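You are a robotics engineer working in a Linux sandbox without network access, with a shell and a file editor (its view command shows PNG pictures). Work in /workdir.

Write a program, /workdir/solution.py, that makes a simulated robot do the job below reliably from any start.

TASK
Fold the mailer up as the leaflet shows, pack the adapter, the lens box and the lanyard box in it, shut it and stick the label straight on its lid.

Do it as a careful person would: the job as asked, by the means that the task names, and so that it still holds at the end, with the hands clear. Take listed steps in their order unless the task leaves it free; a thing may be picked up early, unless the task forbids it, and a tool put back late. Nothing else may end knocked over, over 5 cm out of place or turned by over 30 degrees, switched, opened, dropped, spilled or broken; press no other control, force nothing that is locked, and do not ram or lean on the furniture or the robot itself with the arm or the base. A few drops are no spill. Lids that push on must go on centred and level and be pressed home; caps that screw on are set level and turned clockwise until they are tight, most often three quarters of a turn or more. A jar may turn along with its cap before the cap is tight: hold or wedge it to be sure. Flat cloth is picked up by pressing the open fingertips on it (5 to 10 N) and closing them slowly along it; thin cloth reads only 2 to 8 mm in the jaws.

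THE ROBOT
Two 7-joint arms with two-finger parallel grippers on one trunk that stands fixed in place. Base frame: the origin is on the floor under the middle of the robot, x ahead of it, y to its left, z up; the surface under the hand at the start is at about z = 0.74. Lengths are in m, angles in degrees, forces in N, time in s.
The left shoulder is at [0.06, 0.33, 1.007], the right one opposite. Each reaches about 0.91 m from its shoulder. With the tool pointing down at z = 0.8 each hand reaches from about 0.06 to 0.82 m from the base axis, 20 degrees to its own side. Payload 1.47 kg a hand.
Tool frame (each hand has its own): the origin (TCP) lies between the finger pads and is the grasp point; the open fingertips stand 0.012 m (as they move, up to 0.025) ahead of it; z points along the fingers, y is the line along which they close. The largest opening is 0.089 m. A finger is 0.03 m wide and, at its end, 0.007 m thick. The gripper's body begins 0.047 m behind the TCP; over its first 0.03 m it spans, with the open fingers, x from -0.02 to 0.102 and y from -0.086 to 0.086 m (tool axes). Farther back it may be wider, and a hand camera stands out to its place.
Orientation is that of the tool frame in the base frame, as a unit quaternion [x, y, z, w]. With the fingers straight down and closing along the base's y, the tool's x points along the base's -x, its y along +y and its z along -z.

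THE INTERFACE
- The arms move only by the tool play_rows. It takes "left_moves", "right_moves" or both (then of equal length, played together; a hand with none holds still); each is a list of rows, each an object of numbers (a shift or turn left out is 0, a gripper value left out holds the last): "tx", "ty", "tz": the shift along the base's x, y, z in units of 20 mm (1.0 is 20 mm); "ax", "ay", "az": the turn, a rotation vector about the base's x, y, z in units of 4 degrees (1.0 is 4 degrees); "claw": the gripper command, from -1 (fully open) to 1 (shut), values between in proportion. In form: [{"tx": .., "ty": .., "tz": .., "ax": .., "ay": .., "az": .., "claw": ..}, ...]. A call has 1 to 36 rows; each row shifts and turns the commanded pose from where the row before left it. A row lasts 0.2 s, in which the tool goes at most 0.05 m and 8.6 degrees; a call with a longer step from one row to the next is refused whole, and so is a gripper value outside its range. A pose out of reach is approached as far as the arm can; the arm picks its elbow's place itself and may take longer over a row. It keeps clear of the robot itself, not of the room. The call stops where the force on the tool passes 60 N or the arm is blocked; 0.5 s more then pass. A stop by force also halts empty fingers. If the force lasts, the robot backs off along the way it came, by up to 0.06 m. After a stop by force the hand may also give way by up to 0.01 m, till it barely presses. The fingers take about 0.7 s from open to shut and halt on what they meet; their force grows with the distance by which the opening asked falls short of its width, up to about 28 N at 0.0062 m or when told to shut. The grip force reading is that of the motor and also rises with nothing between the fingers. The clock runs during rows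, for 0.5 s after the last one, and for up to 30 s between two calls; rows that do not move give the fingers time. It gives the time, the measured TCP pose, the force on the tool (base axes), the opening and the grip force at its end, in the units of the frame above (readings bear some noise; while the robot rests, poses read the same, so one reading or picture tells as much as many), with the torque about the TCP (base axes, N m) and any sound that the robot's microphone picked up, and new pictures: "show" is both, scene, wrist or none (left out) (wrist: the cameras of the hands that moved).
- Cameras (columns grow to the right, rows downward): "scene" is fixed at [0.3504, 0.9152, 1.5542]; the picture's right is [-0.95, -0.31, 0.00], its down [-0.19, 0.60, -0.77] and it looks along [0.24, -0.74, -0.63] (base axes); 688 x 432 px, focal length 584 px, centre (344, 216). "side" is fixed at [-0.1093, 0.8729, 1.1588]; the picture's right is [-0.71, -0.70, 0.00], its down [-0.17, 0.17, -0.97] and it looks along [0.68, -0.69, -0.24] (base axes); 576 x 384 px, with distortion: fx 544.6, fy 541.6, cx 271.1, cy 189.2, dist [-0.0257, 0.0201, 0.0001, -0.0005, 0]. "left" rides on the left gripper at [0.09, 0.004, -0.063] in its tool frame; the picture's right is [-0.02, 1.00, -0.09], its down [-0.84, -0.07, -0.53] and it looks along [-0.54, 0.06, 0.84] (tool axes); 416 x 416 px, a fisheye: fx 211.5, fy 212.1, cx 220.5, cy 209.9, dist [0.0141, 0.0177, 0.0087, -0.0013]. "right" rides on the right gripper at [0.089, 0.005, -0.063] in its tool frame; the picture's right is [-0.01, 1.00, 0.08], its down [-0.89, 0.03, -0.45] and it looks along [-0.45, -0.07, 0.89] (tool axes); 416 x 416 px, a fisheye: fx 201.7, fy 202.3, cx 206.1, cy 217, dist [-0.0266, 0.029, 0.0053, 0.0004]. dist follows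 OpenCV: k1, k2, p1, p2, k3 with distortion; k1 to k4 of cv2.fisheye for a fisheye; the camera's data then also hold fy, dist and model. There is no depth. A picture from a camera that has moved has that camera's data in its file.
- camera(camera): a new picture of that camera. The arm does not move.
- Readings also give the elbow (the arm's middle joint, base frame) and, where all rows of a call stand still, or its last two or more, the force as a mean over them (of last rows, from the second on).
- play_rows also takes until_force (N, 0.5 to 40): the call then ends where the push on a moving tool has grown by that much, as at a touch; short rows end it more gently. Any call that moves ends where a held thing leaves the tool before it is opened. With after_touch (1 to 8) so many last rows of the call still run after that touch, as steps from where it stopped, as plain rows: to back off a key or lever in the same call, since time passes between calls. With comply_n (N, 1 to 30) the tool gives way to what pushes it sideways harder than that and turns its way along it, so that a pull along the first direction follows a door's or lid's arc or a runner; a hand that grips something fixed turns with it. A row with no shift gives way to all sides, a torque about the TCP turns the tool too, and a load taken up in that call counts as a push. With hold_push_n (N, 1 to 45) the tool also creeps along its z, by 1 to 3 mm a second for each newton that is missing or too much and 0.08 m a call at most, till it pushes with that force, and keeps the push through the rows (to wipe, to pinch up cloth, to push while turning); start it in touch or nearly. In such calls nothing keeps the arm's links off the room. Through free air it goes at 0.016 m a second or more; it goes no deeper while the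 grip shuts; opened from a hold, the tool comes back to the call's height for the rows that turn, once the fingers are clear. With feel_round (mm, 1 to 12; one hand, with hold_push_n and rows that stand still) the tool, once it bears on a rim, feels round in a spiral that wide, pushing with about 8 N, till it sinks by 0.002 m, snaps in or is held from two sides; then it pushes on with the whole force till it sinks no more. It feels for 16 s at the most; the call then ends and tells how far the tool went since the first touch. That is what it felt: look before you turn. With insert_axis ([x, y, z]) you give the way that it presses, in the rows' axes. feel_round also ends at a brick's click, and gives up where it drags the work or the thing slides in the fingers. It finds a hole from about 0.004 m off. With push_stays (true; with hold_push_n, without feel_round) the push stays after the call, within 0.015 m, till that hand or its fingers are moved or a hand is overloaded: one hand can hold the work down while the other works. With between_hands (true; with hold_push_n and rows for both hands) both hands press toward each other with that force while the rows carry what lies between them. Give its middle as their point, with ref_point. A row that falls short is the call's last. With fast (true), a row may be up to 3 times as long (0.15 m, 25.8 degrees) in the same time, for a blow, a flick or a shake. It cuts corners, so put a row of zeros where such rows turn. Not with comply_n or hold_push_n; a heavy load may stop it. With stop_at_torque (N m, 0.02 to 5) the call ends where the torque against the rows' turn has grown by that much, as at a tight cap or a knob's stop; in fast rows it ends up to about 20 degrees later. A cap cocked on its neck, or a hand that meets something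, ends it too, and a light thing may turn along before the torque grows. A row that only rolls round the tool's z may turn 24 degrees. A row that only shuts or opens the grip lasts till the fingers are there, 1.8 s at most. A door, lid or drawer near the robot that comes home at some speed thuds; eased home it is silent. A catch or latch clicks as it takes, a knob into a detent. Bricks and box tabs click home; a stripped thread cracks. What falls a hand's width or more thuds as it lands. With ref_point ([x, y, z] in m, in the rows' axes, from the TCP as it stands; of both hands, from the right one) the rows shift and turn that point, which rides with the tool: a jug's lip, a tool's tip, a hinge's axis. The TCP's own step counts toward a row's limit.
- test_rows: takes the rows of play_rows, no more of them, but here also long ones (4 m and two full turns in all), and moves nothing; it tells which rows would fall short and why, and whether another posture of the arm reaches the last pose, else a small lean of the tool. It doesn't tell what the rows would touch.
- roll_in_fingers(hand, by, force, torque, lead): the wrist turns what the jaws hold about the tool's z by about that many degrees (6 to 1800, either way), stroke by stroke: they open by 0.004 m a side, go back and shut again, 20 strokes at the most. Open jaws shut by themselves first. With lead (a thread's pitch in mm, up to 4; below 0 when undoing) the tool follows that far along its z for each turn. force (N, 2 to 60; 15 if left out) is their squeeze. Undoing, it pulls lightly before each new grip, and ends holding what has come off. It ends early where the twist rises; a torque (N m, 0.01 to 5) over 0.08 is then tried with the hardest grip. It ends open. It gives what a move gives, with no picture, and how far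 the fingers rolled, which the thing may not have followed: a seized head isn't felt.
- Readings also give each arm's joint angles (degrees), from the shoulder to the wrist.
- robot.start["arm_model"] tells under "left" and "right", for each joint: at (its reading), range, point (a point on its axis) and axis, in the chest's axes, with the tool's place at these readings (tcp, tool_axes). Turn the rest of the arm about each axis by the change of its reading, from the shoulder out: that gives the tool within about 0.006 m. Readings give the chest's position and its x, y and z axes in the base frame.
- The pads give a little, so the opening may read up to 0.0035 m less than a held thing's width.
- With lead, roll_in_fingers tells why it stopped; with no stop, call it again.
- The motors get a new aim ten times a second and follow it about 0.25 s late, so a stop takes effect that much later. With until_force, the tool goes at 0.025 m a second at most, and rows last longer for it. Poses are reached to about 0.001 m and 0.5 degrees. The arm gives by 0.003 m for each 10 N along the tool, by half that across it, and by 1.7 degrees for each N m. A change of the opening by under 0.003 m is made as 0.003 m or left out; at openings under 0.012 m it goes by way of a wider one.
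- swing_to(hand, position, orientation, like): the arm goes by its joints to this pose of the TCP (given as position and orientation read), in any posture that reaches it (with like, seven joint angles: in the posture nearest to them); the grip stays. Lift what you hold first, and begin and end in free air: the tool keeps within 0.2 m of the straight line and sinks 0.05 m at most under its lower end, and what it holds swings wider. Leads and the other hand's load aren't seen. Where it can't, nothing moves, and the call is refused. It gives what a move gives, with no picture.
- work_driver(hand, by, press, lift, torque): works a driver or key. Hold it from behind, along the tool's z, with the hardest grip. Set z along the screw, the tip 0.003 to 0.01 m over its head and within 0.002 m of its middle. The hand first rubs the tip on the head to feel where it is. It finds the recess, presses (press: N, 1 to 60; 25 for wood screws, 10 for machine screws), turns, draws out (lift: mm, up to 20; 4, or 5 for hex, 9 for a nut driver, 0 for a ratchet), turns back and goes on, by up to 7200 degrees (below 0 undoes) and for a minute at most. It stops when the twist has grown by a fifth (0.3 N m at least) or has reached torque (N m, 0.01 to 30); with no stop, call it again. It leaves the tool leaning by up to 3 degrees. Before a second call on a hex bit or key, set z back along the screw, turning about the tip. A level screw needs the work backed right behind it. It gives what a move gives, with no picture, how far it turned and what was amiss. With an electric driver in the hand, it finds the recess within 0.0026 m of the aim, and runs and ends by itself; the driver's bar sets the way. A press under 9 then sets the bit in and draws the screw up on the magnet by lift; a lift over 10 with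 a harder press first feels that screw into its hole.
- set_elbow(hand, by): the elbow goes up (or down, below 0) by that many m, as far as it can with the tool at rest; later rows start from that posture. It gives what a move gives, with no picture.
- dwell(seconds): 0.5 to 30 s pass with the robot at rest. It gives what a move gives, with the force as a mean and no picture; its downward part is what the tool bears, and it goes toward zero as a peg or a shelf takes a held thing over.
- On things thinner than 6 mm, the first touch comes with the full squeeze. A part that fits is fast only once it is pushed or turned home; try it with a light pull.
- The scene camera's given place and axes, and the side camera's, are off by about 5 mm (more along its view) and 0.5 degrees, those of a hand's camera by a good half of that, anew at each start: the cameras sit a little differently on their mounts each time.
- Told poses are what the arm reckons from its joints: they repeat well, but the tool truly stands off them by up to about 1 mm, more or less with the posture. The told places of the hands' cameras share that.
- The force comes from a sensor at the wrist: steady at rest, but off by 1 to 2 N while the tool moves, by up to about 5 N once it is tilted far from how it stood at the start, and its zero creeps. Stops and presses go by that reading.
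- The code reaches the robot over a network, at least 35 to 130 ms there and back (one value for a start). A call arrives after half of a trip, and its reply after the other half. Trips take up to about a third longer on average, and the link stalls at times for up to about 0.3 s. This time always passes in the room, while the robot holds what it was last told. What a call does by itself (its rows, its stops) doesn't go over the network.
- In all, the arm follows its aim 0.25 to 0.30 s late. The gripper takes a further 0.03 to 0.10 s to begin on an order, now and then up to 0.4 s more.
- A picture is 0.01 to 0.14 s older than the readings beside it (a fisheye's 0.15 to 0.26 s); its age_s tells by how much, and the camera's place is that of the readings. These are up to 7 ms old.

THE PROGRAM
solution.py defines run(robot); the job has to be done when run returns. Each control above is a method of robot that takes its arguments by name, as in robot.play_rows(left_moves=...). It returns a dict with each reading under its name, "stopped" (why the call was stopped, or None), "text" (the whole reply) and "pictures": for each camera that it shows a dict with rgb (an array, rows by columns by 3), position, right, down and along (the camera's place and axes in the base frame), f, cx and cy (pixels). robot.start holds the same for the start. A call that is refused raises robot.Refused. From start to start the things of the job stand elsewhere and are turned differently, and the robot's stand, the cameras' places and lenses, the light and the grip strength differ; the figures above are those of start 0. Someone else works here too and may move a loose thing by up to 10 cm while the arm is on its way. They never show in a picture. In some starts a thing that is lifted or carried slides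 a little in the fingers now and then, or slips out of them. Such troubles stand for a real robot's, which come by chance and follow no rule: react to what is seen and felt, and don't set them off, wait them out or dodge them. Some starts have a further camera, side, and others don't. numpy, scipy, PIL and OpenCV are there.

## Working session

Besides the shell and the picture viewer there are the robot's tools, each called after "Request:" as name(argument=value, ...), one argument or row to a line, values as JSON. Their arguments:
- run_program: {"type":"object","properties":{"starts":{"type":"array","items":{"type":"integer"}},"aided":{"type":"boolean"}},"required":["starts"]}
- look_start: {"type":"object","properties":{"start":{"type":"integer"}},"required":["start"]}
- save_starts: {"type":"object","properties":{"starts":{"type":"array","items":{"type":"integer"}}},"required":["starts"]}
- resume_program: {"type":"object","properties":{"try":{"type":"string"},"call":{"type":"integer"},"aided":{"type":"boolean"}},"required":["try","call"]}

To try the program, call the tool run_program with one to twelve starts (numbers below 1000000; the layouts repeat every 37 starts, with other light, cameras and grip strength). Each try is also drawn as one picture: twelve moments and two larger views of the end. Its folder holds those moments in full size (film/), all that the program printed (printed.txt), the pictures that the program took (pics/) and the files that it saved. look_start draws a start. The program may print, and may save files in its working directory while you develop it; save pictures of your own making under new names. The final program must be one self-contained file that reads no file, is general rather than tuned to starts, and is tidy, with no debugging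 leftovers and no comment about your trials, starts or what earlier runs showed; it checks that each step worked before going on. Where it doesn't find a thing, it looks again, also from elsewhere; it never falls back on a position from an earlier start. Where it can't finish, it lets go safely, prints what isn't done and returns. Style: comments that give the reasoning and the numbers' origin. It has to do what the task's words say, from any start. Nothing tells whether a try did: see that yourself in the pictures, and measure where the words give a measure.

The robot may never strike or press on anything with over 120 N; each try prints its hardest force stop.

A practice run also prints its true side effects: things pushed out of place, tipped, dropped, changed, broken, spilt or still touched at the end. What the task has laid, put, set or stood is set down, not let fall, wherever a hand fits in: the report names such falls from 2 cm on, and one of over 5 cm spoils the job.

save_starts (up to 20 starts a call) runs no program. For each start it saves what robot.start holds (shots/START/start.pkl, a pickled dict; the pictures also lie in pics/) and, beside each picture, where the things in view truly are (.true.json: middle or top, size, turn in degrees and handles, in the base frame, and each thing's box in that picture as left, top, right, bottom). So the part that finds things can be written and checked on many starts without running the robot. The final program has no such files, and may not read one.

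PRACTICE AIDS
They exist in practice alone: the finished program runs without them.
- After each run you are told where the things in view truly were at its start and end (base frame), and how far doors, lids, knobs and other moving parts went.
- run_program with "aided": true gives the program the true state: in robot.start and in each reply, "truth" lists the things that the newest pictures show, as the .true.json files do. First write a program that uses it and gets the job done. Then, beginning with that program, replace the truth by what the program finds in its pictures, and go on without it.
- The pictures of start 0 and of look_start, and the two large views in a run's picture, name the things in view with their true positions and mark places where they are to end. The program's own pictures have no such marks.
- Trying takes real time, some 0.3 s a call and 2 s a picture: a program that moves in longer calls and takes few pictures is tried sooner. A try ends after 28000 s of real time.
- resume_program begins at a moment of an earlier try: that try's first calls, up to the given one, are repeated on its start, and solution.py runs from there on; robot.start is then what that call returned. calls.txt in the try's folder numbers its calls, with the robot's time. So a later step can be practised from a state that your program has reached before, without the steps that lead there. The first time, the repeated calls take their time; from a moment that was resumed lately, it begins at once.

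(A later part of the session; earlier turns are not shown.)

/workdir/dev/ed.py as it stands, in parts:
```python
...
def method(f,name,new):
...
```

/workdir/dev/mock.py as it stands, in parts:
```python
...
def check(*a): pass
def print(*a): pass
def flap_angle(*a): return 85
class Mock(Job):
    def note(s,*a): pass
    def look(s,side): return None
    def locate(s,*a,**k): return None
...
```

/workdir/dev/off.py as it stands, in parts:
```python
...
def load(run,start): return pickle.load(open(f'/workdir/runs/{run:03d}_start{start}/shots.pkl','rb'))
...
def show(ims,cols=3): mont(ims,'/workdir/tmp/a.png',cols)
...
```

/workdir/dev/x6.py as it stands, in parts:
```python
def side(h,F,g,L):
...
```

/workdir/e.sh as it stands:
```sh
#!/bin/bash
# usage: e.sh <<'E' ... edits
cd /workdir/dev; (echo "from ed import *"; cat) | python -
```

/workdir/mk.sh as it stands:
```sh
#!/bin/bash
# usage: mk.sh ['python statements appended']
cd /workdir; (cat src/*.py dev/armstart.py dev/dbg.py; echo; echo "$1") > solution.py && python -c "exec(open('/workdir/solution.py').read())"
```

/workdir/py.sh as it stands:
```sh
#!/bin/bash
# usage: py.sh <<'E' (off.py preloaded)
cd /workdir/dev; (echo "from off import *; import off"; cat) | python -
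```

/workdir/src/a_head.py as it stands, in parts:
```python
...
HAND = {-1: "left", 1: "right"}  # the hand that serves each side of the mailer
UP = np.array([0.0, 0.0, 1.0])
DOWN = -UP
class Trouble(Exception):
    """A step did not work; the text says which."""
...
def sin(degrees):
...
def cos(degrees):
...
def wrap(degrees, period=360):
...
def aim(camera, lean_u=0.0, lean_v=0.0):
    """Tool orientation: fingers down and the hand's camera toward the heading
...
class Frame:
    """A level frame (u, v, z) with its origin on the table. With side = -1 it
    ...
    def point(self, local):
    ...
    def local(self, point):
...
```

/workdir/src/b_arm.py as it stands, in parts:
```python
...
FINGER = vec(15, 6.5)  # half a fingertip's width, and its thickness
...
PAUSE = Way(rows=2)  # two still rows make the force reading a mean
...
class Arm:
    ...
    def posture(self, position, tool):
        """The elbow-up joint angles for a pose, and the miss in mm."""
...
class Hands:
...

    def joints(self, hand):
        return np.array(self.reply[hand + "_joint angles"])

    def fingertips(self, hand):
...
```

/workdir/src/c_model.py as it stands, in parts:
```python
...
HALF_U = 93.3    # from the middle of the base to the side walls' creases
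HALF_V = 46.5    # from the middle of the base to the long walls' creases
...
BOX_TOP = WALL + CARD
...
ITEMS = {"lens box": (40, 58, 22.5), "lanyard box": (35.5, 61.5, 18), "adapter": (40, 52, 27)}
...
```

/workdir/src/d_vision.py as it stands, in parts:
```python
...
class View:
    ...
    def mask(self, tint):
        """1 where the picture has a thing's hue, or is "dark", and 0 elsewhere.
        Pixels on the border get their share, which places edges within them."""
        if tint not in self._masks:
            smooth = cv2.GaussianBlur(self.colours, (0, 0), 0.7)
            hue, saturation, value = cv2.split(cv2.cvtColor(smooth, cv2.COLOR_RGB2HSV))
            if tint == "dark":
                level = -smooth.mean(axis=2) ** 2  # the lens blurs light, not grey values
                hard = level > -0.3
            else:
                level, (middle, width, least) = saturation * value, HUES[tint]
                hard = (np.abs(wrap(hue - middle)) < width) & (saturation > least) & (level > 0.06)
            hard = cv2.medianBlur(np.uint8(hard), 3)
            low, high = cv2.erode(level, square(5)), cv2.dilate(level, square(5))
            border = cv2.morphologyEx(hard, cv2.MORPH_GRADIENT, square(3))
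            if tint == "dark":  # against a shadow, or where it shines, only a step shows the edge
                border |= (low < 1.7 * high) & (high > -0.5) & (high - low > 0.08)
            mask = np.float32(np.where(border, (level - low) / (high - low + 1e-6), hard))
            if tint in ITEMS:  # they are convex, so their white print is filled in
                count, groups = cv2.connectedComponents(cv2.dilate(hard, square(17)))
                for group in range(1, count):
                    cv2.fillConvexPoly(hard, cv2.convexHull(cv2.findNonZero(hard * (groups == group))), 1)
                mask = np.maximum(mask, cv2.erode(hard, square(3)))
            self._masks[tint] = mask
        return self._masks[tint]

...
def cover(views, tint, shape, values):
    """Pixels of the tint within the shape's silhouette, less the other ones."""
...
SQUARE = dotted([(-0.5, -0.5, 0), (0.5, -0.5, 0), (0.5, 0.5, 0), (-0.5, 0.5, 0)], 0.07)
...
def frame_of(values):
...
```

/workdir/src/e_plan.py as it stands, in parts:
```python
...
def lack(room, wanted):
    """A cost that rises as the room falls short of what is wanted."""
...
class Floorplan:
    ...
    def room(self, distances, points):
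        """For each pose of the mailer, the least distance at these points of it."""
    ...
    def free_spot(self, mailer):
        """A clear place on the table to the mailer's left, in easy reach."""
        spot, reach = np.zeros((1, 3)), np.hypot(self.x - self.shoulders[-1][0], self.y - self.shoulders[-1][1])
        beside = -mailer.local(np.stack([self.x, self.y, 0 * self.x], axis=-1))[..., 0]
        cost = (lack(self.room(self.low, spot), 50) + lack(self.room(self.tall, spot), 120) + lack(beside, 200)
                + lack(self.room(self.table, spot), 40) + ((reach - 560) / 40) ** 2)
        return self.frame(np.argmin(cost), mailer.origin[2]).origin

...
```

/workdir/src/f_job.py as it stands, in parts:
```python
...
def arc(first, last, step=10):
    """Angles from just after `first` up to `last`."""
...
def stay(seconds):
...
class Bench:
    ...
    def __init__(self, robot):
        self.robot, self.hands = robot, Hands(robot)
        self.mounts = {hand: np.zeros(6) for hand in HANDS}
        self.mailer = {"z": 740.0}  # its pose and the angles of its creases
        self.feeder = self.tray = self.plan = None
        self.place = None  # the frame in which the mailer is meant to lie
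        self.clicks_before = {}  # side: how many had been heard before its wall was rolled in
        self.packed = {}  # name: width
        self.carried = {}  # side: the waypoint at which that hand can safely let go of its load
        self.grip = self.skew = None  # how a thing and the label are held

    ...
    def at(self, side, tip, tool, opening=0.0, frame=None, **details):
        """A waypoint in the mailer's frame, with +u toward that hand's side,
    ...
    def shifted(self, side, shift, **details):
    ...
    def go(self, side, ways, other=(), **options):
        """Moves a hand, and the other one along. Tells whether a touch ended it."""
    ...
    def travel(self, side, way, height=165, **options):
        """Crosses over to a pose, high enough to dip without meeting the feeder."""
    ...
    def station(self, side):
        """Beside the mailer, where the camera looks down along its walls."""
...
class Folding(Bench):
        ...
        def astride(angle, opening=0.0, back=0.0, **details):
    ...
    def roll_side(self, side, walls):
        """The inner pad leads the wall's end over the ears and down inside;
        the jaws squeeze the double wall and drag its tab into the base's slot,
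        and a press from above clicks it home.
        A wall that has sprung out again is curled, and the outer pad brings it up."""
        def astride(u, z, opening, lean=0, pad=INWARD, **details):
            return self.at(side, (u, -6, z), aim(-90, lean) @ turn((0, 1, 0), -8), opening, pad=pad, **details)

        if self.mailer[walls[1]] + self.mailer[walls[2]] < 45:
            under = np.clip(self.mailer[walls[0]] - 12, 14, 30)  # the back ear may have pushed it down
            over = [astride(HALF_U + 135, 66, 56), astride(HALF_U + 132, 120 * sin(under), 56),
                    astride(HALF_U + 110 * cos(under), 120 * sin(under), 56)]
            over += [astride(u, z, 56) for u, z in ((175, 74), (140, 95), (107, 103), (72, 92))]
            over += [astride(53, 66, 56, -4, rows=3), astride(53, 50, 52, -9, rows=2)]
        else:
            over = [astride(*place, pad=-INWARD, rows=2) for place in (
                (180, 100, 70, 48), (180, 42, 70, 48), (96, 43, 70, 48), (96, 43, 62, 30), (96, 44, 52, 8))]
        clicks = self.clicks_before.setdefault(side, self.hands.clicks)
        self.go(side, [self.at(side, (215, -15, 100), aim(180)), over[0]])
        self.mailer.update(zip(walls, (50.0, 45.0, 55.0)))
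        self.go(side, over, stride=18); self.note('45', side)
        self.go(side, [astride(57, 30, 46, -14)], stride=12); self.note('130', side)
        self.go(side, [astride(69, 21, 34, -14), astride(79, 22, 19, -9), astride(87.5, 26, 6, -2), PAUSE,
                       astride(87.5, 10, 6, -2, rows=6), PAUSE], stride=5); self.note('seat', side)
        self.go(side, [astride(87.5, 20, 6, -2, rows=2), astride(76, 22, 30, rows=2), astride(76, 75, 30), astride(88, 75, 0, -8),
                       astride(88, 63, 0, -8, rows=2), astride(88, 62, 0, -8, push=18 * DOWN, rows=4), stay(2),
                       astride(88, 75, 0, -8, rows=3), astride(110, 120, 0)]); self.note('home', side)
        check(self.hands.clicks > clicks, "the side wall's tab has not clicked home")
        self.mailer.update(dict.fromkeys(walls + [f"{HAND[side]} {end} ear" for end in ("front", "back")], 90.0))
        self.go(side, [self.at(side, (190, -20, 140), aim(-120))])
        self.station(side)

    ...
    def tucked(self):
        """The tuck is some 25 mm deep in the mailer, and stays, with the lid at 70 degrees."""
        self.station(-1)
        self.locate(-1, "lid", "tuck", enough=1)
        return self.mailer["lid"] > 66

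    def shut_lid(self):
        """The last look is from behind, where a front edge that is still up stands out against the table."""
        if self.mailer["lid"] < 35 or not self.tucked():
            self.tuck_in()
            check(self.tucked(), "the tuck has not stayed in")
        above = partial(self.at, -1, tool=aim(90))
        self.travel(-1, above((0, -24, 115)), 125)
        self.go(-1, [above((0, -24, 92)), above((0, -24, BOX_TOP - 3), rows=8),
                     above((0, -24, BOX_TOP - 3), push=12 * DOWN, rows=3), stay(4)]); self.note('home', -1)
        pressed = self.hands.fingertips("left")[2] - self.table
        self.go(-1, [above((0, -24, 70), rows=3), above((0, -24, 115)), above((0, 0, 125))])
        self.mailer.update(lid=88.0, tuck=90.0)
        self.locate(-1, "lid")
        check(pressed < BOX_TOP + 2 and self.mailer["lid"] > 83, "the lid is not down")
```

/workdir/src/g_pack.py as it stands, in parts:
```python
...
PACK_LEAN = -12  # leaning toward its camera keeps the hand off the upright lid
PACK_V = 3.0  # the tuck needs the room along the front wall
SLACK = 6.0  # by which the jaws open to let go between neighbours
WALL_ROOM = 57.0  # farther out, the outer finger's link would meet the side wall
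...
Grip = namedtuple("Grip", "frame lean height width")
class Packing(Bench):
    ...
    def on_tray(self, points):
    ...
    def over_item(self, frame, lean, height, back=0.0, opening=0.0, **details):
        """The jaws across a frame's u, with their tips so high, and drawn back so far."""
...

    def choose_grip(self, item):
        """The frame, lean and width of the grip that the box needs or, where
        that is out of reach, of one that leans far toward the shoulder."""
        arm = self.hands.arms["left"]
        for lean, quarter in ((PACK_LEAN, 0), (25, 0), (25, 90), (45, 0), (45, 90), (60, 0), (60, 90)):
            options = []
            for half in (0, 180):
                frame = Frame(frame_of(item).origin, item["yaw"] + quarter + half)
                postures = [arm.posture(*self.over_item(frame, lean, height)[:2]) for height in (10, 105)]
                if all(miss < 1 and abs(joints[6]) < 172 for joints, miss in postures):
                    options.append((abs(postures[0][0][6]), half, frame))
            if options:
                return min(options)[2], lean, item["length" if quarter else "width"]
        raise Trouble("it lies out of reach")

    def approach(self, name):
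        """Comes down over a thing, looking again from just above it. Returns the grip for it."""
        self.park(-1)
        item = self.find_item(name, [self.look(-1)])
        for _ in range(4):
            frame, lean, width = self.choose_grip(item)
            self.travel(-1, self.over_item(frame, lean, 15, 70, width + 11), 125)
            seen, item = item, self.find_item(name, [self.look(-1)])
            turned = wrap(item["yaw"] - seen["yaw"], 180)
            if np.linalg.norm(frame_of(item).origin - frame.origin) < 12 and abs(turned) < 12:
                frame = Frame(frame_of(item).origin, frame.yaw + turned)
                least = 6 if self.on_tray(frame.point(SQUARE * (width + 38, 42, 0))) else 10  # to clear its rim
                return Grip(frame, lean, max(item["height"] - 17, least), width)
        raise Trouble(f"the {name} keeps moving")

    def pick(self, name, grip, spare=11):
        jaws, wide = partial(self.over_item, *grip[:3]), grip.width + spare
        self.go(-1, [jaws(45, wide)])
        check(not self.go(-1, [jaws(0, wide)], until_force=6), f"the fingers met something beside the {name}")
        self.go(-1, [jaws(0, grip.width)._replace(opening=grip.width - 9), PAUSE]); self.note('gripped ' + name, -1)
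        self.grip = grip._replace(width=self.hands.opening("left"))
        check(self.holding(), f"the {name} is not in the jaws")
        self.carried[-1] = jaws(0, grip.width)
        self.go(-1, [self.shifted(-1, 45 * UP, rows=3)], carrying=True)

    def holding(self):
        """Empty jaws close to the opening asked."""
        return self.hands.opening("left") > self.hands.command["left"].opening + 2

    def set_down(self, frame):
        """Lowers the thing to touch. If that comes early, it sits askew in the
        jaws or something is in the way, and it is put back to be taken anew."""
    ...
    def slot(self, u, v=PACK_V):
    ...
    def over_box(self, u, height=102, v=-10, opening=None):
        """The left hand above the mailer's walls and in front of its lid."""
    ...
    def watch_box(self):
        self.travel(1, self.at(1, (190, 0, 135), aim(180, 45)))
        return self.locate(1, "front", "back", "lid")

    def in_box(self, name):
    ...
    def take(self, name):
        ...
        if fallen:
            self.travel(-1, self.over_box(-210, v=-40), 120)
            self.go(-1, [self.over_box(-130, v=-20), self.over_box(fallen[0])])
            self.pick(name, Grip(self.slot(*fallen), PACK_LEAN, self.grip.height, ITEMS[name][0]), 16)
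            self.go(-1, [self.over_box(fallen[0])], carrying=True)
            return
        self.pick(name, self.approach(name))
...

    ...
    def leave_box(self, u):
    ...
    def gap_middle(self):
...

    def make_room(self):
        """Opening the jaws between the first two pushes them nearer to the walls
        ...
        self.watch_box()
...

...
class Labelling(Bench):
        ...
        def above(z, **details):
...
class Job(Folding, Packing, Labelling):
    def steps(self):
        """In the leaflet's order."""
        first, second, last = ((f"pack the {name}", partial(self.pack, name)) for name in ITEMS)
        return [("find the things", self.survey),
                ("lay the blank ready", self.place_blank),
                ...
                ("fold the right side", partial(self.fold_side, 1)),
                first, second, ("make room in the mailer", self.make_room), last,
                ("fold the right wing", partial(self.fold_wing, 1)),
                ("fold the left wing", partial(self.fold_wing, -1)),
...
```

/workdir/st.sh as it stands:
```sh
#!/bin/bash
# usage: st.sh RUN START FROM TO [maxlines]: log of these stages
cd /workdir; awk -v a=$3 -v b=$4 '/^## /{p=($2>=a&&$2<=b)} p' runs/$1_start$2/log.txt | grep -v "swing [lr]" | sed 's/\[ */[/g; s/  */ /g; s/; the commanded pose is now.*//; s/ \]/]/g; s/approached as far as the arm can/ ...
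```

View /workdir/tmp/a.png

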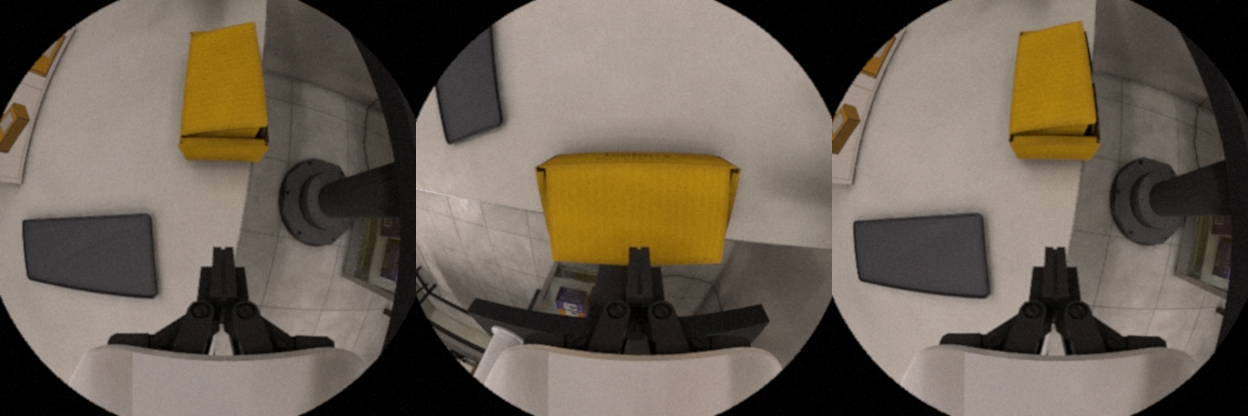

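```bash
cd /workdir; grep -h "^wing" runs/08*/log.txt runs/078*/log.txt | sort | uniq -c | tr '\n' ' '; ./e.sh <<'E'
sub('b','''    def joints(self, hand):''','''    def squeeze(self, hand):
        return self.reply[hand + "_grasp_force"]

    def joints(self, hand):''')
sub('d','''                hard = (np.abs(wrap(hue - middle)) < width) & (saturation > least) & (level > 0.06)
''','''                shining = (level > 0.16) & (tint in ITEMS)  # a sheen pales them, but keeps the chroma
                hard = (np.abs(wrap(hue - middle)) < width) & ((saturation > least) | shining) & (level > 0.06)
''')
sub('e','''        """A clear place on the table to the mailer's left, in easy reach."""''','''        """A clear place on the table to the mailer's left, away from its wing, in easy reach."""''',
'''        beside = -mailer.local(np.stack([self.x, self.y, 0 * self.x], axis=-1))[..., 0]
        cost = (lack(self.room(self.low, spot), 50) + lack(self.room(self.tall, spot), 120) + lack(beside, 200)
                + lack(self.room(self.table, spot), 40) + ((reach - 560) / 40) ** 2)
''','''        u, v, _ = np.moveaxis(mailer.local(np.stack([self.x, self.y, 0 * self.x], axis=-1)), -1, 0)
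        cost = (lack(self.room(self.low, spot), 50) + lack(self.room(self.tall, spot), 120) + lack(-u, 190)
                + lack(np.hypot(u + 131, v - HALF_V), 125) + lack(self.room(self.table, spot), 40)
                + ((reach - 560) / 40) ** 2)
''')
method('g','choose_grip','''    def choose_grip(self, item):
        """The frame and lean of the grip that the box needs or, where that is out of
        reach, of one that leans far toward the shoulder; and the measure that it spans."""
        arm, wing = self.hands.arms["left"], self.frame.point((-105, 30, 0))
        for lean, quarter in ((PACK_LEAN, 0), (25, 0), (25, 90), (45, 0), (45, 90), (60, 0), (60, 90)):
            options = []
            for half in (0, 180):
                frame = Frame(frame_of(item).origin, item["yaw"] + quarter + half)
                postures = [arm.posture(*self.over_item(frame, lean, height)[:2]) for height in (10, 105)]
                if all(miss < 1 and abs(joints[6]) < 172 for joints, miss in postures):
                    camera_on_wing = np.linalg.norm(frame.point((0, -95, 0)) - wing) < 75
                    options.append((camera_on_wing, abs(postures[0][0][6]), half, frame))
            if options:
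                return min(options)[-1], lean, "length" if quarter else "width"
        raise Trouble("it lies out of reach")
''')
sub('g','''            frame, lean, width = self.choose_grip(item)
            self.travel(-1, self.over_item(frame, lean, 15, 70, width + 11), 125)
''','''            frame, lean, span = self.choose_grip(item)
            self.travel(-1, self.over_item(frame, lean, 15, 70, item[span] + 11), 125)
''','''                least = 6 if self.on_tray(frame.point(SQUARE * (width + 38, 42, 0))) else 10  # to clear its rim
                return Grip(frame, lean, max(item["height"] - 17, least), width)
''','''                corner = 3 if self.on_tray(frame.point(SQUARE * (item[span] + 38, 42, 0))) else 7  # to clear its rim
                self.widths[name] = item["width"]
                return Grip(frame, lean, max(item["height"] - 17, corner + FINGER[0] * abs(sin(lean))), item[span])
''','''SLACK = 6.0  # by''','''SLACK = 4.5  # by''')
method('g','pick','''    def pick(self, name, grip, spare=11):
        """A weak carton dents from 9 N and cracks at 13 N, or under a fast
        closing. It is squeezed with some 3 N for each mm asked beyond its width."""
        jaws, wide = partial(self.over_item, *grip[:3]), grip.width + spare
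        self.go(-1, [jaws(45, wide)])
        check(not self.go(-1, [jaws(0, wide)], until_force=6), f"the fingers met something beside the {name}")
        for opening in np.arange(grip.width - 4.3, 10, -3.1):  # the jaws make no step under 3 mm
            self.go(-1, [jaws(0, grip.width)._replace(opening=each) for each in arc(wide, opening, 4)])
            wide = opening
            if self.hands.squeeze("left") > 3:
                break
        self.grip = grip._replace(width=self.hands.opening("left") + 0.5); self.note(f'gripped {name} seen {grip.width:.1f} g{self.hands.squeeze("left")}', -1)
        check(self.holding(), f"the {name} is not in the jaws")
        self.carried[-1] = jaws(0, grip.width)
        self.go(-1, [self.shifted(-1, 45 * UP, rows=3)], carrying=True)
''')
method('g','holding','''    def holding(self):
        """Empty jaws that stand part open read under 0.5 N."""
        return self.hands.squeeze("left") > 1.2
''')
sub('g','''        self.travel(1, self.at(1, (190, 0, 135), aim(180, 45)))
        return self.locate(1, "front", "back", "lid")
''','''        """The right hand looks into the mailer, unless it holds it and does so already."""
        if self.hands.fingertips("right")[2] > self.table + BOX_TOP + 20:
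            self.travel(1, self.at(1, (190, 0, 135), aim(180, 45)))
        return self.locate(1, "front", "back", "lid")
''','''            self.travel(-1, self.over_box(-210, v=-40), 120)
            self.go(-1, [self.over_box(-130, v=-20), self.over_box(fallen[0])])
            self.pick(name, Grip(self.slot(*fallen), PACK_LEAN, self.grip.height, ITEMS[name][0]), 16)
            self.go(-1, [self.over_box(fallen[0])], carrying=True)
''','''            room = WALL_ROOM - self.widths[name] / 2 - 2
            u = np.clip(fallen[0], -room, room)
            self.travel(-1, self.over_box(-210, v=-40), 120)
            self.go(-1, [self.over_box(-130, v=-20), self.over_box(u)])
            self.pick(name, Grip(self.slot(u, fallen[1]), PACK_LEAN, self.grip.height, self.widths[name]), 14)
            self.go(-1, [self.over_box(u)], carrying=True)
''')
method('g','make_room','''    def make_room(self, name):
        """Opening the jaws between the first two pushes them nearer to the walls
        than a hand could set them, so that the last fits with a finger on each
        side. They go no farther, since the lid's wings come down along the walls.
        From here on the right hand keeps the mailer from sliding."""
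        self.approach(name)
        u, wide = self.gap_middle(), self.widths[name] + 1 + SLACK  # its round edges make it look 1 mm narrower
        self.travel(-1, self.over_box(-210, v=-40, opening=0), 120)
        self.watch_box()
        on_wall = partial(self.at, 1, tool=aim(180, 55), corner=DOWN)
        self.go(1, [on_wall((89, 0, BOX_TOP + 25)), on_wall((89, 0, BOX_TOP + 6), rows=3),
                    on_wall((89, 0, BOX_TOP), push=10 * DOWN, rows=5), PAUSE]); self.note('held', 1)
        self.watch_box()
        self.go(-1, [self.over_box(-130, v=-20), self.over_box(u, opening=0), self.over_box(u, 48, PACK_V, 0)])
        check(not self.go(-1, [self.over_box(u, 14, PACK_V, 0)], until_force=5), "there is no gap in the mailer")
        self.go(-1, [self.over_box(u, 14, PACK_V, opening) for opening in arc(14, wide, 6)]
                + [PAUSE, self.over_box(u, 14, PACK_V, wide - 6), self.over_box(u, 40, PACK_V, wide - 6)]); self.note('spread', -1)
        self.leave_box(u)
''')
sub('g','''        first, second, last = ((f"pack the {name}", partial(self.pack, name)) for name in ITEMS)
''','','''                first, second, ("make room in the mailer", self.make_room), last,
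''','''                ("pack the lens box", partial(self.pack, "lens box")),
                ("pack the lanyard box", partial(self.pack, "lanyard box")),
                ("make room for the adapter", partial(self.make_room, "adapter")),
                ("pack the adapter", partial(self.pack, "adapter")),
''')
sub('f','''        self.packed = {}  # name: width
''','''        self.widths, self.packed = {}, {}  # name: its width as seen, and as felt when it was packed
''','''        self.grip = self.skew = None  # how a thing and the label are held''','''        self.grip = None  # how the thing that is being packed was taken''',
'''        """The tuck is some 25 mm deep in the mailer, and stays, with the lid at 70 degrees."""
        self.station(-1)
''','''        """The tuck is some 25 mm deep in the mailer, and stays, with the lid at
        70 degrees. Seen from above, an open lid would be edge on."""
        self.travel(-1, self.at(-1, (190, 0, 110), aim(180, 55)))
''','''        self.go(-1, [above((0, -24, 92)), above((0, -24, BOX_TOP - 3), rows=8),
                     above((0, -24, BOX_TOP - 3), push=12 * DOWN, rows=3), stay(4)]); self.note('home', -1)
''','''        self.go(-1, [above((0, -24, BOX_TOP - 3)), above((0, -24, BOX_TOP - 3), push=12 * DOWN, rows=3)], until_force=22)
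        self.go(-1, [stay(4)]); self.note('home', -1)
''','''            under = np.clip(self.mailer[walls[0]] - 12, 14, 30)  # the back ear may have pushed it down
            over = [astride(HALF_U + 135, 66, 56), astride(HALF_U + 132, 120 * sin(under), 56),
                    astride(HALF_U + 110 * cos(under), 120 * sin(under), 56)]
''','''            under = min(self.mailer[walls[0]] - 12, 30)
            over = [astride(HALF_U + 135, 66, 56), astride(HALF_U + 132, 120 * sin(under), 56),
                    astride(HALF_U + 110 * cos(under), 120 * sin(under), 56)]
            if under < 18:  # the back ear has pushed it down, and only a slanting finger gets under it
                over = [astride(u, z, 12, 32) for u, z in ((240, 70), (236, 24), (200, 26), (190, 52))]
''','''        self.go(side, [astride(69, 21, 34, -14), astride(79, 22, 19, -9), astride(87.5, 26, 6, -2), PAUSE,
                       astride(87.5, 10, 6, -2, rows=6), PAUSE], stride=5); self.note('seat', side)
        self.go(side, [astride(87.5, 20, 6, -2, rows=2), astride(76, 22, 30, rows=2),''','''        self.go(side, [astride(70, 17, 33, -14), astride(79, 14, 19, -9), astride(87.5, 18, 6, -2), PAUSE], stride=5); self.note('shut', side)
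        self.go(side, [astride(87.5, 3, 6, -2, rows=6), PAUSE], stride=5); self.note('seat', side)
        self.go(side, [astride(87.5, 13, 6, -2, rows=2), astride(76, 16, 30, rows=2),''')
E
./mk.sh 'FIRST=5;LOAD="/workdir/runs/080_start22/state5.pkl"'
```

```text
      1 wing 102       1 wing 90       1 wing 92       9 wing 94       8 wing 96       4 wing 98 
```

Request:
resume_program(
  try="080_start22",
  call=160,
  aided=true,
)

```text
start 22: the program ran to its end; ended at 563 s after 145 calls; force stops 0; side effects: none; picture: runs/085_start22/film.png
truly, at the start (base frame, m): mailer middle [0.606, -0.177, 0.735], turned -57.0 degrees; adapter middle [0.707, 0.088, 0.751], turned -122.0 degrees; mailer inside top [0.61, -0.175, 0.736], turned -57.0 degrees; lens box middle [0.774, 0.119, 0.748], turned -48.0 degrees; lanyard box middle [0.855, 0.114, 0.746], turned 7.0 degrees; label middle [0.545, -0.553, 0.809], turned -118.0 degrees; mailer front wall middle [0.543, -0.218, 0.735], turned to 0.0 degrees (shut 90.0, open 0.0); mailer right front ear middle [0.604, -0.309, 0.735], turned to -0.0 degrees (shut 90.0, open 0.0); mailer left front ear middle [0.484, -0.125, 0.735], turned to -0.0 degrees (shut 90.0, open 0.0); mailer left inner wall middle [0.505, -0.021, 0.735], turned to -0.0 degrees (shut 90.0, open 0.0); mailer left wall top middle [0.522, -0.047, 0.735], turned to -0.0 degrees (shut 90.0, open 0.0); mailer right outer wall middle [0.673, -0.28, 0.735], turned to -0.0 degrees (shut 90.0, open 0.0); mailer left outer wall middle [0.539, -0.074, 0.735], turned to -0.0 degrees (shut 90.0, open 0.0); mailer right wall top middle [0.691, -0.307, 0.735], turned to -0.0 degrees (shut 90.0, open 0.0); mailer right inner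 wall middle [0.708, -0.333, 0.735], turned to -0.0 degrees (shut 90.0, open 0.0); mailer left back ear middle [0.608, -0.044, 0.735], turned to 0.0 degrees (shut 90.0, open 0.0)
truly, at the end (base frame, m): mailer middle [0.56, -0.107, 0.735], turned -91.0 degrees; adapter middle [0.707, 0.088, 0.751], turned -122.0 degrees; mailer inside top [0.564, -0.107, 0.736], turned -91.0 degrees; lens box middle [0.774, 0.119, 0.748], turned -48.0 degrees; lanyard box middle [0.855, 0.114, 0.746], turned 7.0 degrees; label middle [0.545, -0.553, 0.809], turned -118.0 degrees; mailer right lid wing middle [0.61, -0.211, 0.837], turned to -1.4 degrees (shut 90.0, open 0.0); mailer right back ear middle [0.608, -0.218, 0.762], turned to -9.1 degrees (shut 90.0, open 0.0); mailer tuck flap middle [0.616, -0.109, 0.908], turned to 0.0 degrees (shut 90.0, open 0.0); mailer right inner wall middle [0.555, -0.293, 0.737], turned to 1.2 degrees (shut 90.0, open 0.0); mailer left lid wing middle [0.614, -0.006, 0.837], turned to 0.1 degrees (shut 90.0, open 0.0); mailer right wall top middle [0.556, -0.262, 0.735], turned to 1.1 degrees (shut 90.0, open 0.0); mailer right outer wall middle [0.556, -0.23, 0.735], turned to 0.6 degrees (shut 90.0, open 0.0); mailer right front ear middle [0.499, -0.214, 0.761], turned to -25.8 degrees (shut 90.0, open 0.0); mailer lid middle [0.612, -0.108, 0.838], turned to -0.3 degrees (shut 90.0, open 0.0); mailer left inner wall middle [0.564, 0.055, 0.793], turned to -0.3 degrees (shut 90.0, open 0.0)
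truly, parts that move: mailer front wall turns from 90 (shut) to 0 (open) degrees: 0 at the start, 0 to 153.6 on the way, 85 at the end; mailer right front ear turns from 90 (shut) to 0 (open) degrees: -0 at the start, -54.1 to 0.8 on the way, -25.8 at the end; mailer left front ear turns from 90 (shut) to 0 (open) degrees: -0 at the start, -54.1 to 150.5 on the way, 89 at the end; mailer left inner wall turns from 90 (shut) to 0 (open) degrees: -0 at the start, -0.6 to 4.4 on the way, -0.3 at the end; mailer left wall top turns from 90 (shut) to 0 (open) degrees: -0 at the start, -0 to 29.2 on the way, 29.2 at the end; mailer right outer wall turns from 90 (shut) to 0 (open) degrees: -0 at the start, -2 to 10.4 on the way, 0.6 at the end; mailer left outer wall turns from 90 (shut) to 0 (open) degrees: -0 at the start, -0 to 89.7 on the way, 17.7 at the end; mailer right wall top turns from 90 (shut) to 0 (open) degrees: -0 at the start, -0.7 to 3.7 on the way, 1.1 at the end
```

```bash
cd /workdir; ./st.sh 085 22 5 5 70 | grep -E "##|TROUB| (45|130|seat|shut|upright|90|back ear) |click|LO\(" | sed 's/ d\[[^]]*\]//; s/RFE=-26//' | cut -c1-150 | head -22; ./py.sh <<'E'
sh=[s for s in load(85,22) if s['hand']=='left']; print([s['n'] for s in sh])
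show([cv2.resize(s['picture']['rgb'][:300,60:360],None,fx=2,fy=2) for s in sh[3:5]],2)
E
```

```text
## 5 fold the left side call 160 t=315
 171 back ear L [-76 26 27] w0.0 [-1 -1 0] R [45 -48 24] w2.9 [2 -1 7] t0 B=74 F=88 LBE=133 LFE=85  
 182 90 L [-101 -11 92] w0.0 [-1 0 0] R [45 -47 24] w2.9 [1 0 7] t0 LBE=89 LFE=89 LO=90  
 185 loc l m0.88/199 mv [0 0 0] t0 B=73(73) F=89(87) LI=1(-0) LT=1(1) lid=0(-1)  LO(46) 
 189 loc l m0.88/227 mv [0 -1 0] t0 F=87(86) LI=1(-1) LT=1(2) lid=-0(-1)  B(73) LO(45) 
 196 upright R [75 48 36] w3.2 [-2 1 8] t0 B=87  
 198 loc l m0.85/202 mv [2 1 0] t0 B=87(87) lid=-0(-1)  F(85) LO(20) 
 201 45 L [-78 -5 54] w51.6 [-1 0 0] R [75 48 36] w2.9 [-1 0 8] t0 LBE=72 LO=21 LT=28 
 203 130 L [-78 -5 37] w46.4 [0 0 3] R [74 48 36] w2.9 [0 0 7] t0 LBE=72 LO=21 LT=28 
 205 shut L [-80 -8 39] w11.6 [-2 -13 32] R [74 46 36] w3.5 [-1 -2 7] t0 LBE=99 LFE=108 LI=-1 LO=30 LT=28 
 207 seat L [-77 -7 37] w14.8 [-7 -20 52] R [74 46 36] w3.5 [-1 -2 6] t0 LBE=104 LFE=114 LI=-1 LO=30 LT=28 
TROUBLE Trouble("the side wall's tab has not clicked home")
 230 loc l m0.90/220 mv [1 0 0] t0 B=86(86) F=87(86) LI=-1(32) LT=28(-8) lid=-0(-1)  LO(33) 
 238 upright R [76 48 36] w2.9 [-1 0 7] t0 LI=-1  
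 240 loc l m0.84/222 mv [1 0 0] t0 B=87(87) LI=-1 lid=-0(-1)  F(86) LO(28) 
 243 45 L [-79 -7 55] w52.5 [0 0 0] R [76 48 36] w2.9 [0 -1 8] t0 LBE=77 LI=-0 LO=29 LT=29 
 245 130 L [-80 -6 37] w45.5 [0 0 0] R [76 48 36] w2.9 [0 -1 8] t0 LBE=77 LO=29 LT=29 
 247 shut L [-90 -8 18] w5.2 [0 -1 0] R [77 47 36] w3.2 [-1 0 8] t0 LBE=78 LFE=90 LI=-0 LO=29 LT=29 
 249 seat L [-89 -10 6] w5.2 [-1 -1 5] R [76 48 36] w3.2 [-1 0 8] t0 LBE=75 LFE=92 LI=-0 LO=23 LT=29 
TROUBLE Trouble("the side wall's tab has not clicked home")
 272 loc l m0.90/221 mv [0 0 0] t0 B=86(85) F=87(86) LI=-0(15) LT=29(10) lid=-0(-1)  LO(31) 
 279 upright R [75 48 36] w2.9 [-1 1 7] t0 LI=-0  
[164, 177, 185, 189, 198, 226, 230, 240, 268, 272, 281]
```

View /workdir/tmp/a.png

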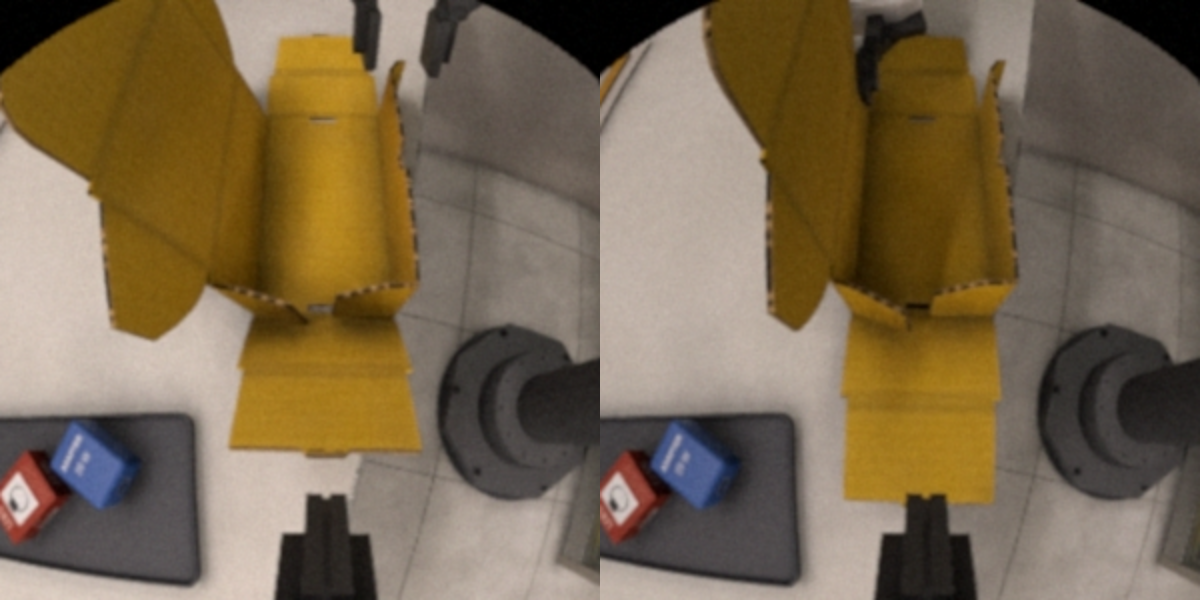

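```bash
cd /workdir; for d in runs/080_*; do echo -n "${d:14} "; awk '/^## /{p=($2==5)} p' $d/log.txt | sed 's/\[ */[/g; s/  */ /g' | awk '/loc l/&&!a{a=1; match($0,/F(=[0-9]*)?\([0-9]*\)/); printf "%s ",substr($0,RSTART,RLENGTH); match($0,/B(=[0-9]*)?\([0-9]*\)/); printf "%s ",substr($0,RSTART,RLENGTH)} /back ear/&&!b{b=1; gsub(/R \[.*\] d/,"d"); printf "%s ",substr($0,14,90)} /^ears/&&!c{c=1; printf "%s ",$0} /upright/{u=1} u&&/LO\(/&&!e{e=1; match($0,/LO\([0-9]*\)/); printf "%s",substr($0,RSTART,RLENGTH)} END{print ""}' | sed 's/RFE=[-0-9]*//; s/RW=[-0-9]*//; s/w0.0//'; done
```

```text
11 F(74) B(89)  L [-74 27 26]  [0 -1 2] d[-1.9 1.1 0.5] t0 B=77 F=89 LBE=140 LFE=84   ears [84, 78] LO(38)
14 F(83) B(81)  L [-75 33 25]  [0 0 2] d[-3.5 -0.8 0.3] t0 B=70 LBE=140 LFE=85   ears [86, 80] LO(44)
15 F(82) B(80)  L [-74 30 27]  [0 -1 0] d[-1. -1.1 0.6] t0 B=69 F=88 LBE=138 LFE=88  ears [88, 78] LO(41)
17 F(79) B(87)  L [-75 28 27]  [0 -1 -1] d[-1.8 -0.1 0.3] t0 B=75 F=89 LBE=138 LFE=86  ears [88, 78] LO(25)
22 F(83) B(87)  L [-76 26 27]  [-1 -1 0] d[-1.9 -0.7 0.3] t0 B=74 F=88 LBE=134 LFE=85   ears [86, 78] LO(19)
24 F(81) B(86)  L [-76 26 27]  [-1 0 0] d[-2. -0.9 0.6] t0 B=76 F=89 LBE=134 LFE=85  ears [84, 74] LO(39)
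25 F(77) B(85)  L [-77 29 26]  [-2 -2 2] d[-3.7 -0.2 0.9] t0 B=74 F=89 LBE=137 LFE=86  ears [88, 78] LO(39)
31 F(81) B(82)  L [-76 30 26]  [0 0 1] d[-3.6 -2.3 0.7] t0 B=70 F=88 LBE=137 LFE=87  ears [88, 78] LO(42)
35 F(80) B(78)  L [-77 33 27]  [0 -1 0] d[-3.1 -0.9 1.1] t0 B=67 F=89 LBE=136 LFE=85  ears [86, 76] LO(42)
7 F(80) B(86)  L [-76 27 27]  [0 -1 1] d[-2.3 1. 0.9] t0 B=73 F=89 LBE=135 LFE=85  ears [86, 76] LO(41)
```

```bash
cd /workdir; ./e.sh <<'E'
method('f','fold_ears','''    def sweep_back_ear(self, side, yielding, z=26):
        """The back wall yields by so many degrees under this push, and the finger follows it."""
        def tips(tool, *places, z=z):
            return [self.at(side, (u, v, z), tool) for u, v in places]

        give, behind, back = 40 * cos(self.mailer["back"] - yielding), aim(205, 50, -15), aim(165, 55, -15)
        self.go(side, tips(behind, (146, 0), (146, 92), z=z + 26) + tips(behind, (124, 92)))
        self.go(side, tips(behind, (122, 35), (114, 22)) + tips(back, (95, 15), (79, 19 + give), (71, 26 + give))
                + [stay(2.4)], stride=18); self.note('back ear', side)
        self.go(side, tips(back, (90, 22), (125, 22)) + [self.at(side, (190, 0, 110), aim(180, 30))])
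        self.station(side)

    def fold_ears(self, side):
        """Sweeps each ear in to about 150 degrees."""
        def tips(*places, z=26):
            return [self.at(side, (u, v, z), aim(180, 35)) for u, v in places]

        self.go(side, tips((130, -88), z=80) + tips((122, -88)))
        self.go(side, tips((122, -35), (114, -21), (95, -16), (79, -18), (73, -25)) + [stay(2.4)], stride=18); self.note('front ear', side)
        self.go(side, tips((125, -22)))
        self.sweep_back_ear(side, 12 if side < 0 else 0)
        ears = [f"{HAND[side]} {end} ear" for end in ("front", "back")]
        self.mailer.update(dict.fromkeys(ears, 85.0))
        view = self.locate(side, "front", "back", "lid")
        print("ears", [flap_angle(view, self.mailer, ear) for ear in ears])
        check(min(flap_angle(view, self.mailer, ear) for ear in ears) > 68, "an ear does not stay in")
''')
sub('f','''            under = min(self.mailer[walls[0]] - 12, 30)
''','''            under = np.clip(self.mailer[walls[0]] - 12, 14, 30)
''','''            if under < 18:  # the back ear has pushed it down, and only a slanting finger gets under it
                over = [astride(u, z, 12, 32) for u, z in ((240, 70), (236, 24), (200, 26), (190, 52))]
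''','','''        check(self.mailer["back"] > 81, "the back wall does not come upright")
''','''        check(self.mailer["back"] > 81, "the back wall does not come upright")
        if self.mailer[HAND[-side] + " outer"] < 30:  # the ear sticks out, and its corner holds that wall down
            self.sweep_back_ear(-side, 0, 38)
            self.locate(-side, HAND[-side] + " outer")
''','''        self.go(side, [astride(57, 30, 46, -14)], stride=12); self.note('130', side)
''','''        view = self.look(side)
        rolled, missed = (cover([view], "card", mailer_shape, {**self.mailer, **dict(zip(walls, angles))})
                          for angles in ((90, 90, 30), (30, 0, 0)))
        print("rolled", rolled - missed)
        check(rolled > missed, "the side wall has not come along")
        self.go(side, [astride(57, 30, 46, -14)], stride=12); self.note('130', side)
''')
E
./mk.sh 'FIRST=5;LOAD="/workdir/runs/080_start22/state5.pkl"
_s=Job.sweep_back_ear; Job.sweep_back_ear=lambda s,side,y,z=26:_s(s,side,-2 if y else 0,z)'
```

```text
(no output)
```

Request:
resume_program(
  try="080_start22",
  call=160,
  aided=true,
)

```text
start 22: the program ran to its end; ended at 1141 s after 453 calls; force stops 0; side effects: none; picture: runs/086_start22/film.png
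truly, at the start (base frame, m): mailer middle [0.606, -0.177, 0.735], turned -57.0 degrees; adapter middle [0.707, 0.088, 0.751], turned -122.0 degrees; mailer inside top [0.61, -0.175, 0.736], turned -57.0 degrees; lens box middle [0.774, 0.119, 0.748], turned -48.0 degrees; lanyard box middle [0.855, 0.114, 0.746], turned 7.0 degrees; label middle [0.545, -0.553, 0.809], turned -118.0 degrees; mailer front wall middle [0.543, -0.218, 0.735], turned to 0.0 degrees (shut 90.0, open 0.0); mailer right front ear middle [0.604, -0.309, 0.735], turned to -0.0 degrees (shut 90.0, open 0.0); mailer left front ear middle [0.484, -0.125, 0.735], turned to -0.0 degrees (shut 90.0, open 0.0); mailer left inner wall middle [0.505, -0.021, 0.735], turned to -0.0 degrees (shut 90.0, open 0.0); mailer left wall top middle [0.522, -0.047, 0.735], turned to -0.0 degrees (shut 90.0, open 0.0); mailer right outer wall middle [0.673, -0.28, 0.735], turned to -0.0 degrees (shut 90.0, open 0.0); mailer left outer wall middle [0.539, -0.074, 0.735], turned to -0.0 degrees (shut 90.0, open 0.0); mailer right wall top middle [0.691, -0.307, 0.735], turned to -0.0 degrees (shut 90.0, open 0.0); mailer right inner wall middle [0.708, -0.333, 0.735], turned to -0.0 degrees (shut 90.0, open 0.0); mailer left back ear middle [0.608, -0.044, 0.735], turned to 0.0 degrees (shut 90.0, open 0.0)
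truly, at the end (base frame, m): mailer middle [0.549, -0.105, 0.735], turned -93.0 degrees; adapter middle [0.555, -0.102, 0.751], turned -93.0 degrees; mailer inside top [0.553, -0.105, 0.736], turned -93.0 degrees; lens box middle [0.541, -0.16, 0.747], turned 84.0 degrees; lanyard box middle [0.553, -0.054, 0.746], turned 87.0 degrees; label middle [0.549, -0.117, 0.792], turned -93.0 degrees; mailer left wall top middle [0.553, -0.015, 0.793], turned to 93.7 degrees (shut 90.0, open 0.0); mailer left back ear middle [0.579, -0.016, 0.762], turned to 89.4 degrees (shut 90.0, open 0.0); mailer left inner wall middle [0.553, -0.018, 0.764], turned to 85.5 degrees (shut 90.0, open 0.0); mailer left outer wall middle [0.554, -0.011, 0.764], turned to 89.5 degrees (shut 90.0, open 0.0); mailer lid middle [0.549, -0.105, 0.791], turned to 91.5 degrees (shut 90.0, open 0.0); mailer back wall middle [0.595, -0.107, 0.764], turned to 91.3 degrees (shut 90.0, open 0.0); mailer left front ear middle [0.527, -0.013, 0.763], turned to 89.4 degrees (shut 90.0, open 0.0); mailer tuck flap middle [0.505, -0.103, 0.763], turned to 88.0 degrees (shut 90.0, open 0.0); mailer front wall middle [0.502, -0.102, 0.764], turned to 89.1 degrees (shut 90.0, open 0.0); mailer right wall top middle [0.545, -0.195, 0.793], turned to 94.2 degrees (shut 90.0, open 0.0)
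truly, parts that move: mailer front wall turns from 90 (shut) to 0 (open) degrees: 0 at the start, 0 to 89.6 on the way, 89.1 at the end; mailer right front ear turns from 90 (shut) to 0 (open) degrees: -0 at the start, -25.9 to 152 on the way, 89.4 at the end; mailer left front ear turns from 90 (shut) to 0 (open) degrees: -0 at the start, -25.9 to 148.7 on the way, 89.4 at the end; mailer left inner wall turns from 90 (shut) to 0 (open) degrees: -0 at the start, -4.7 to 110 on the way, 85.5 at the end; mailer left wall top turns from 90 (shut) to 0 (open) degrees: -0 at the start, -4.6 to 98.7 on the way, 93.7 at the end; mailer right outer wall turns from 90 (shut) to 0 (open) degrees: -0 at the start, -0 to 90.5 on the way, 89.5 at the end; mailer left outer wall turns from 90 (shut) to 0 (open) degrees: -0 at the start, -0 to 90.6 on the way, 89.5 at the end; mailer right wall top turns from 90 (shut) to 0 (open) degrees: -0 at the start, -0.3 to 99.5 on the way, 94.2 at the end
```

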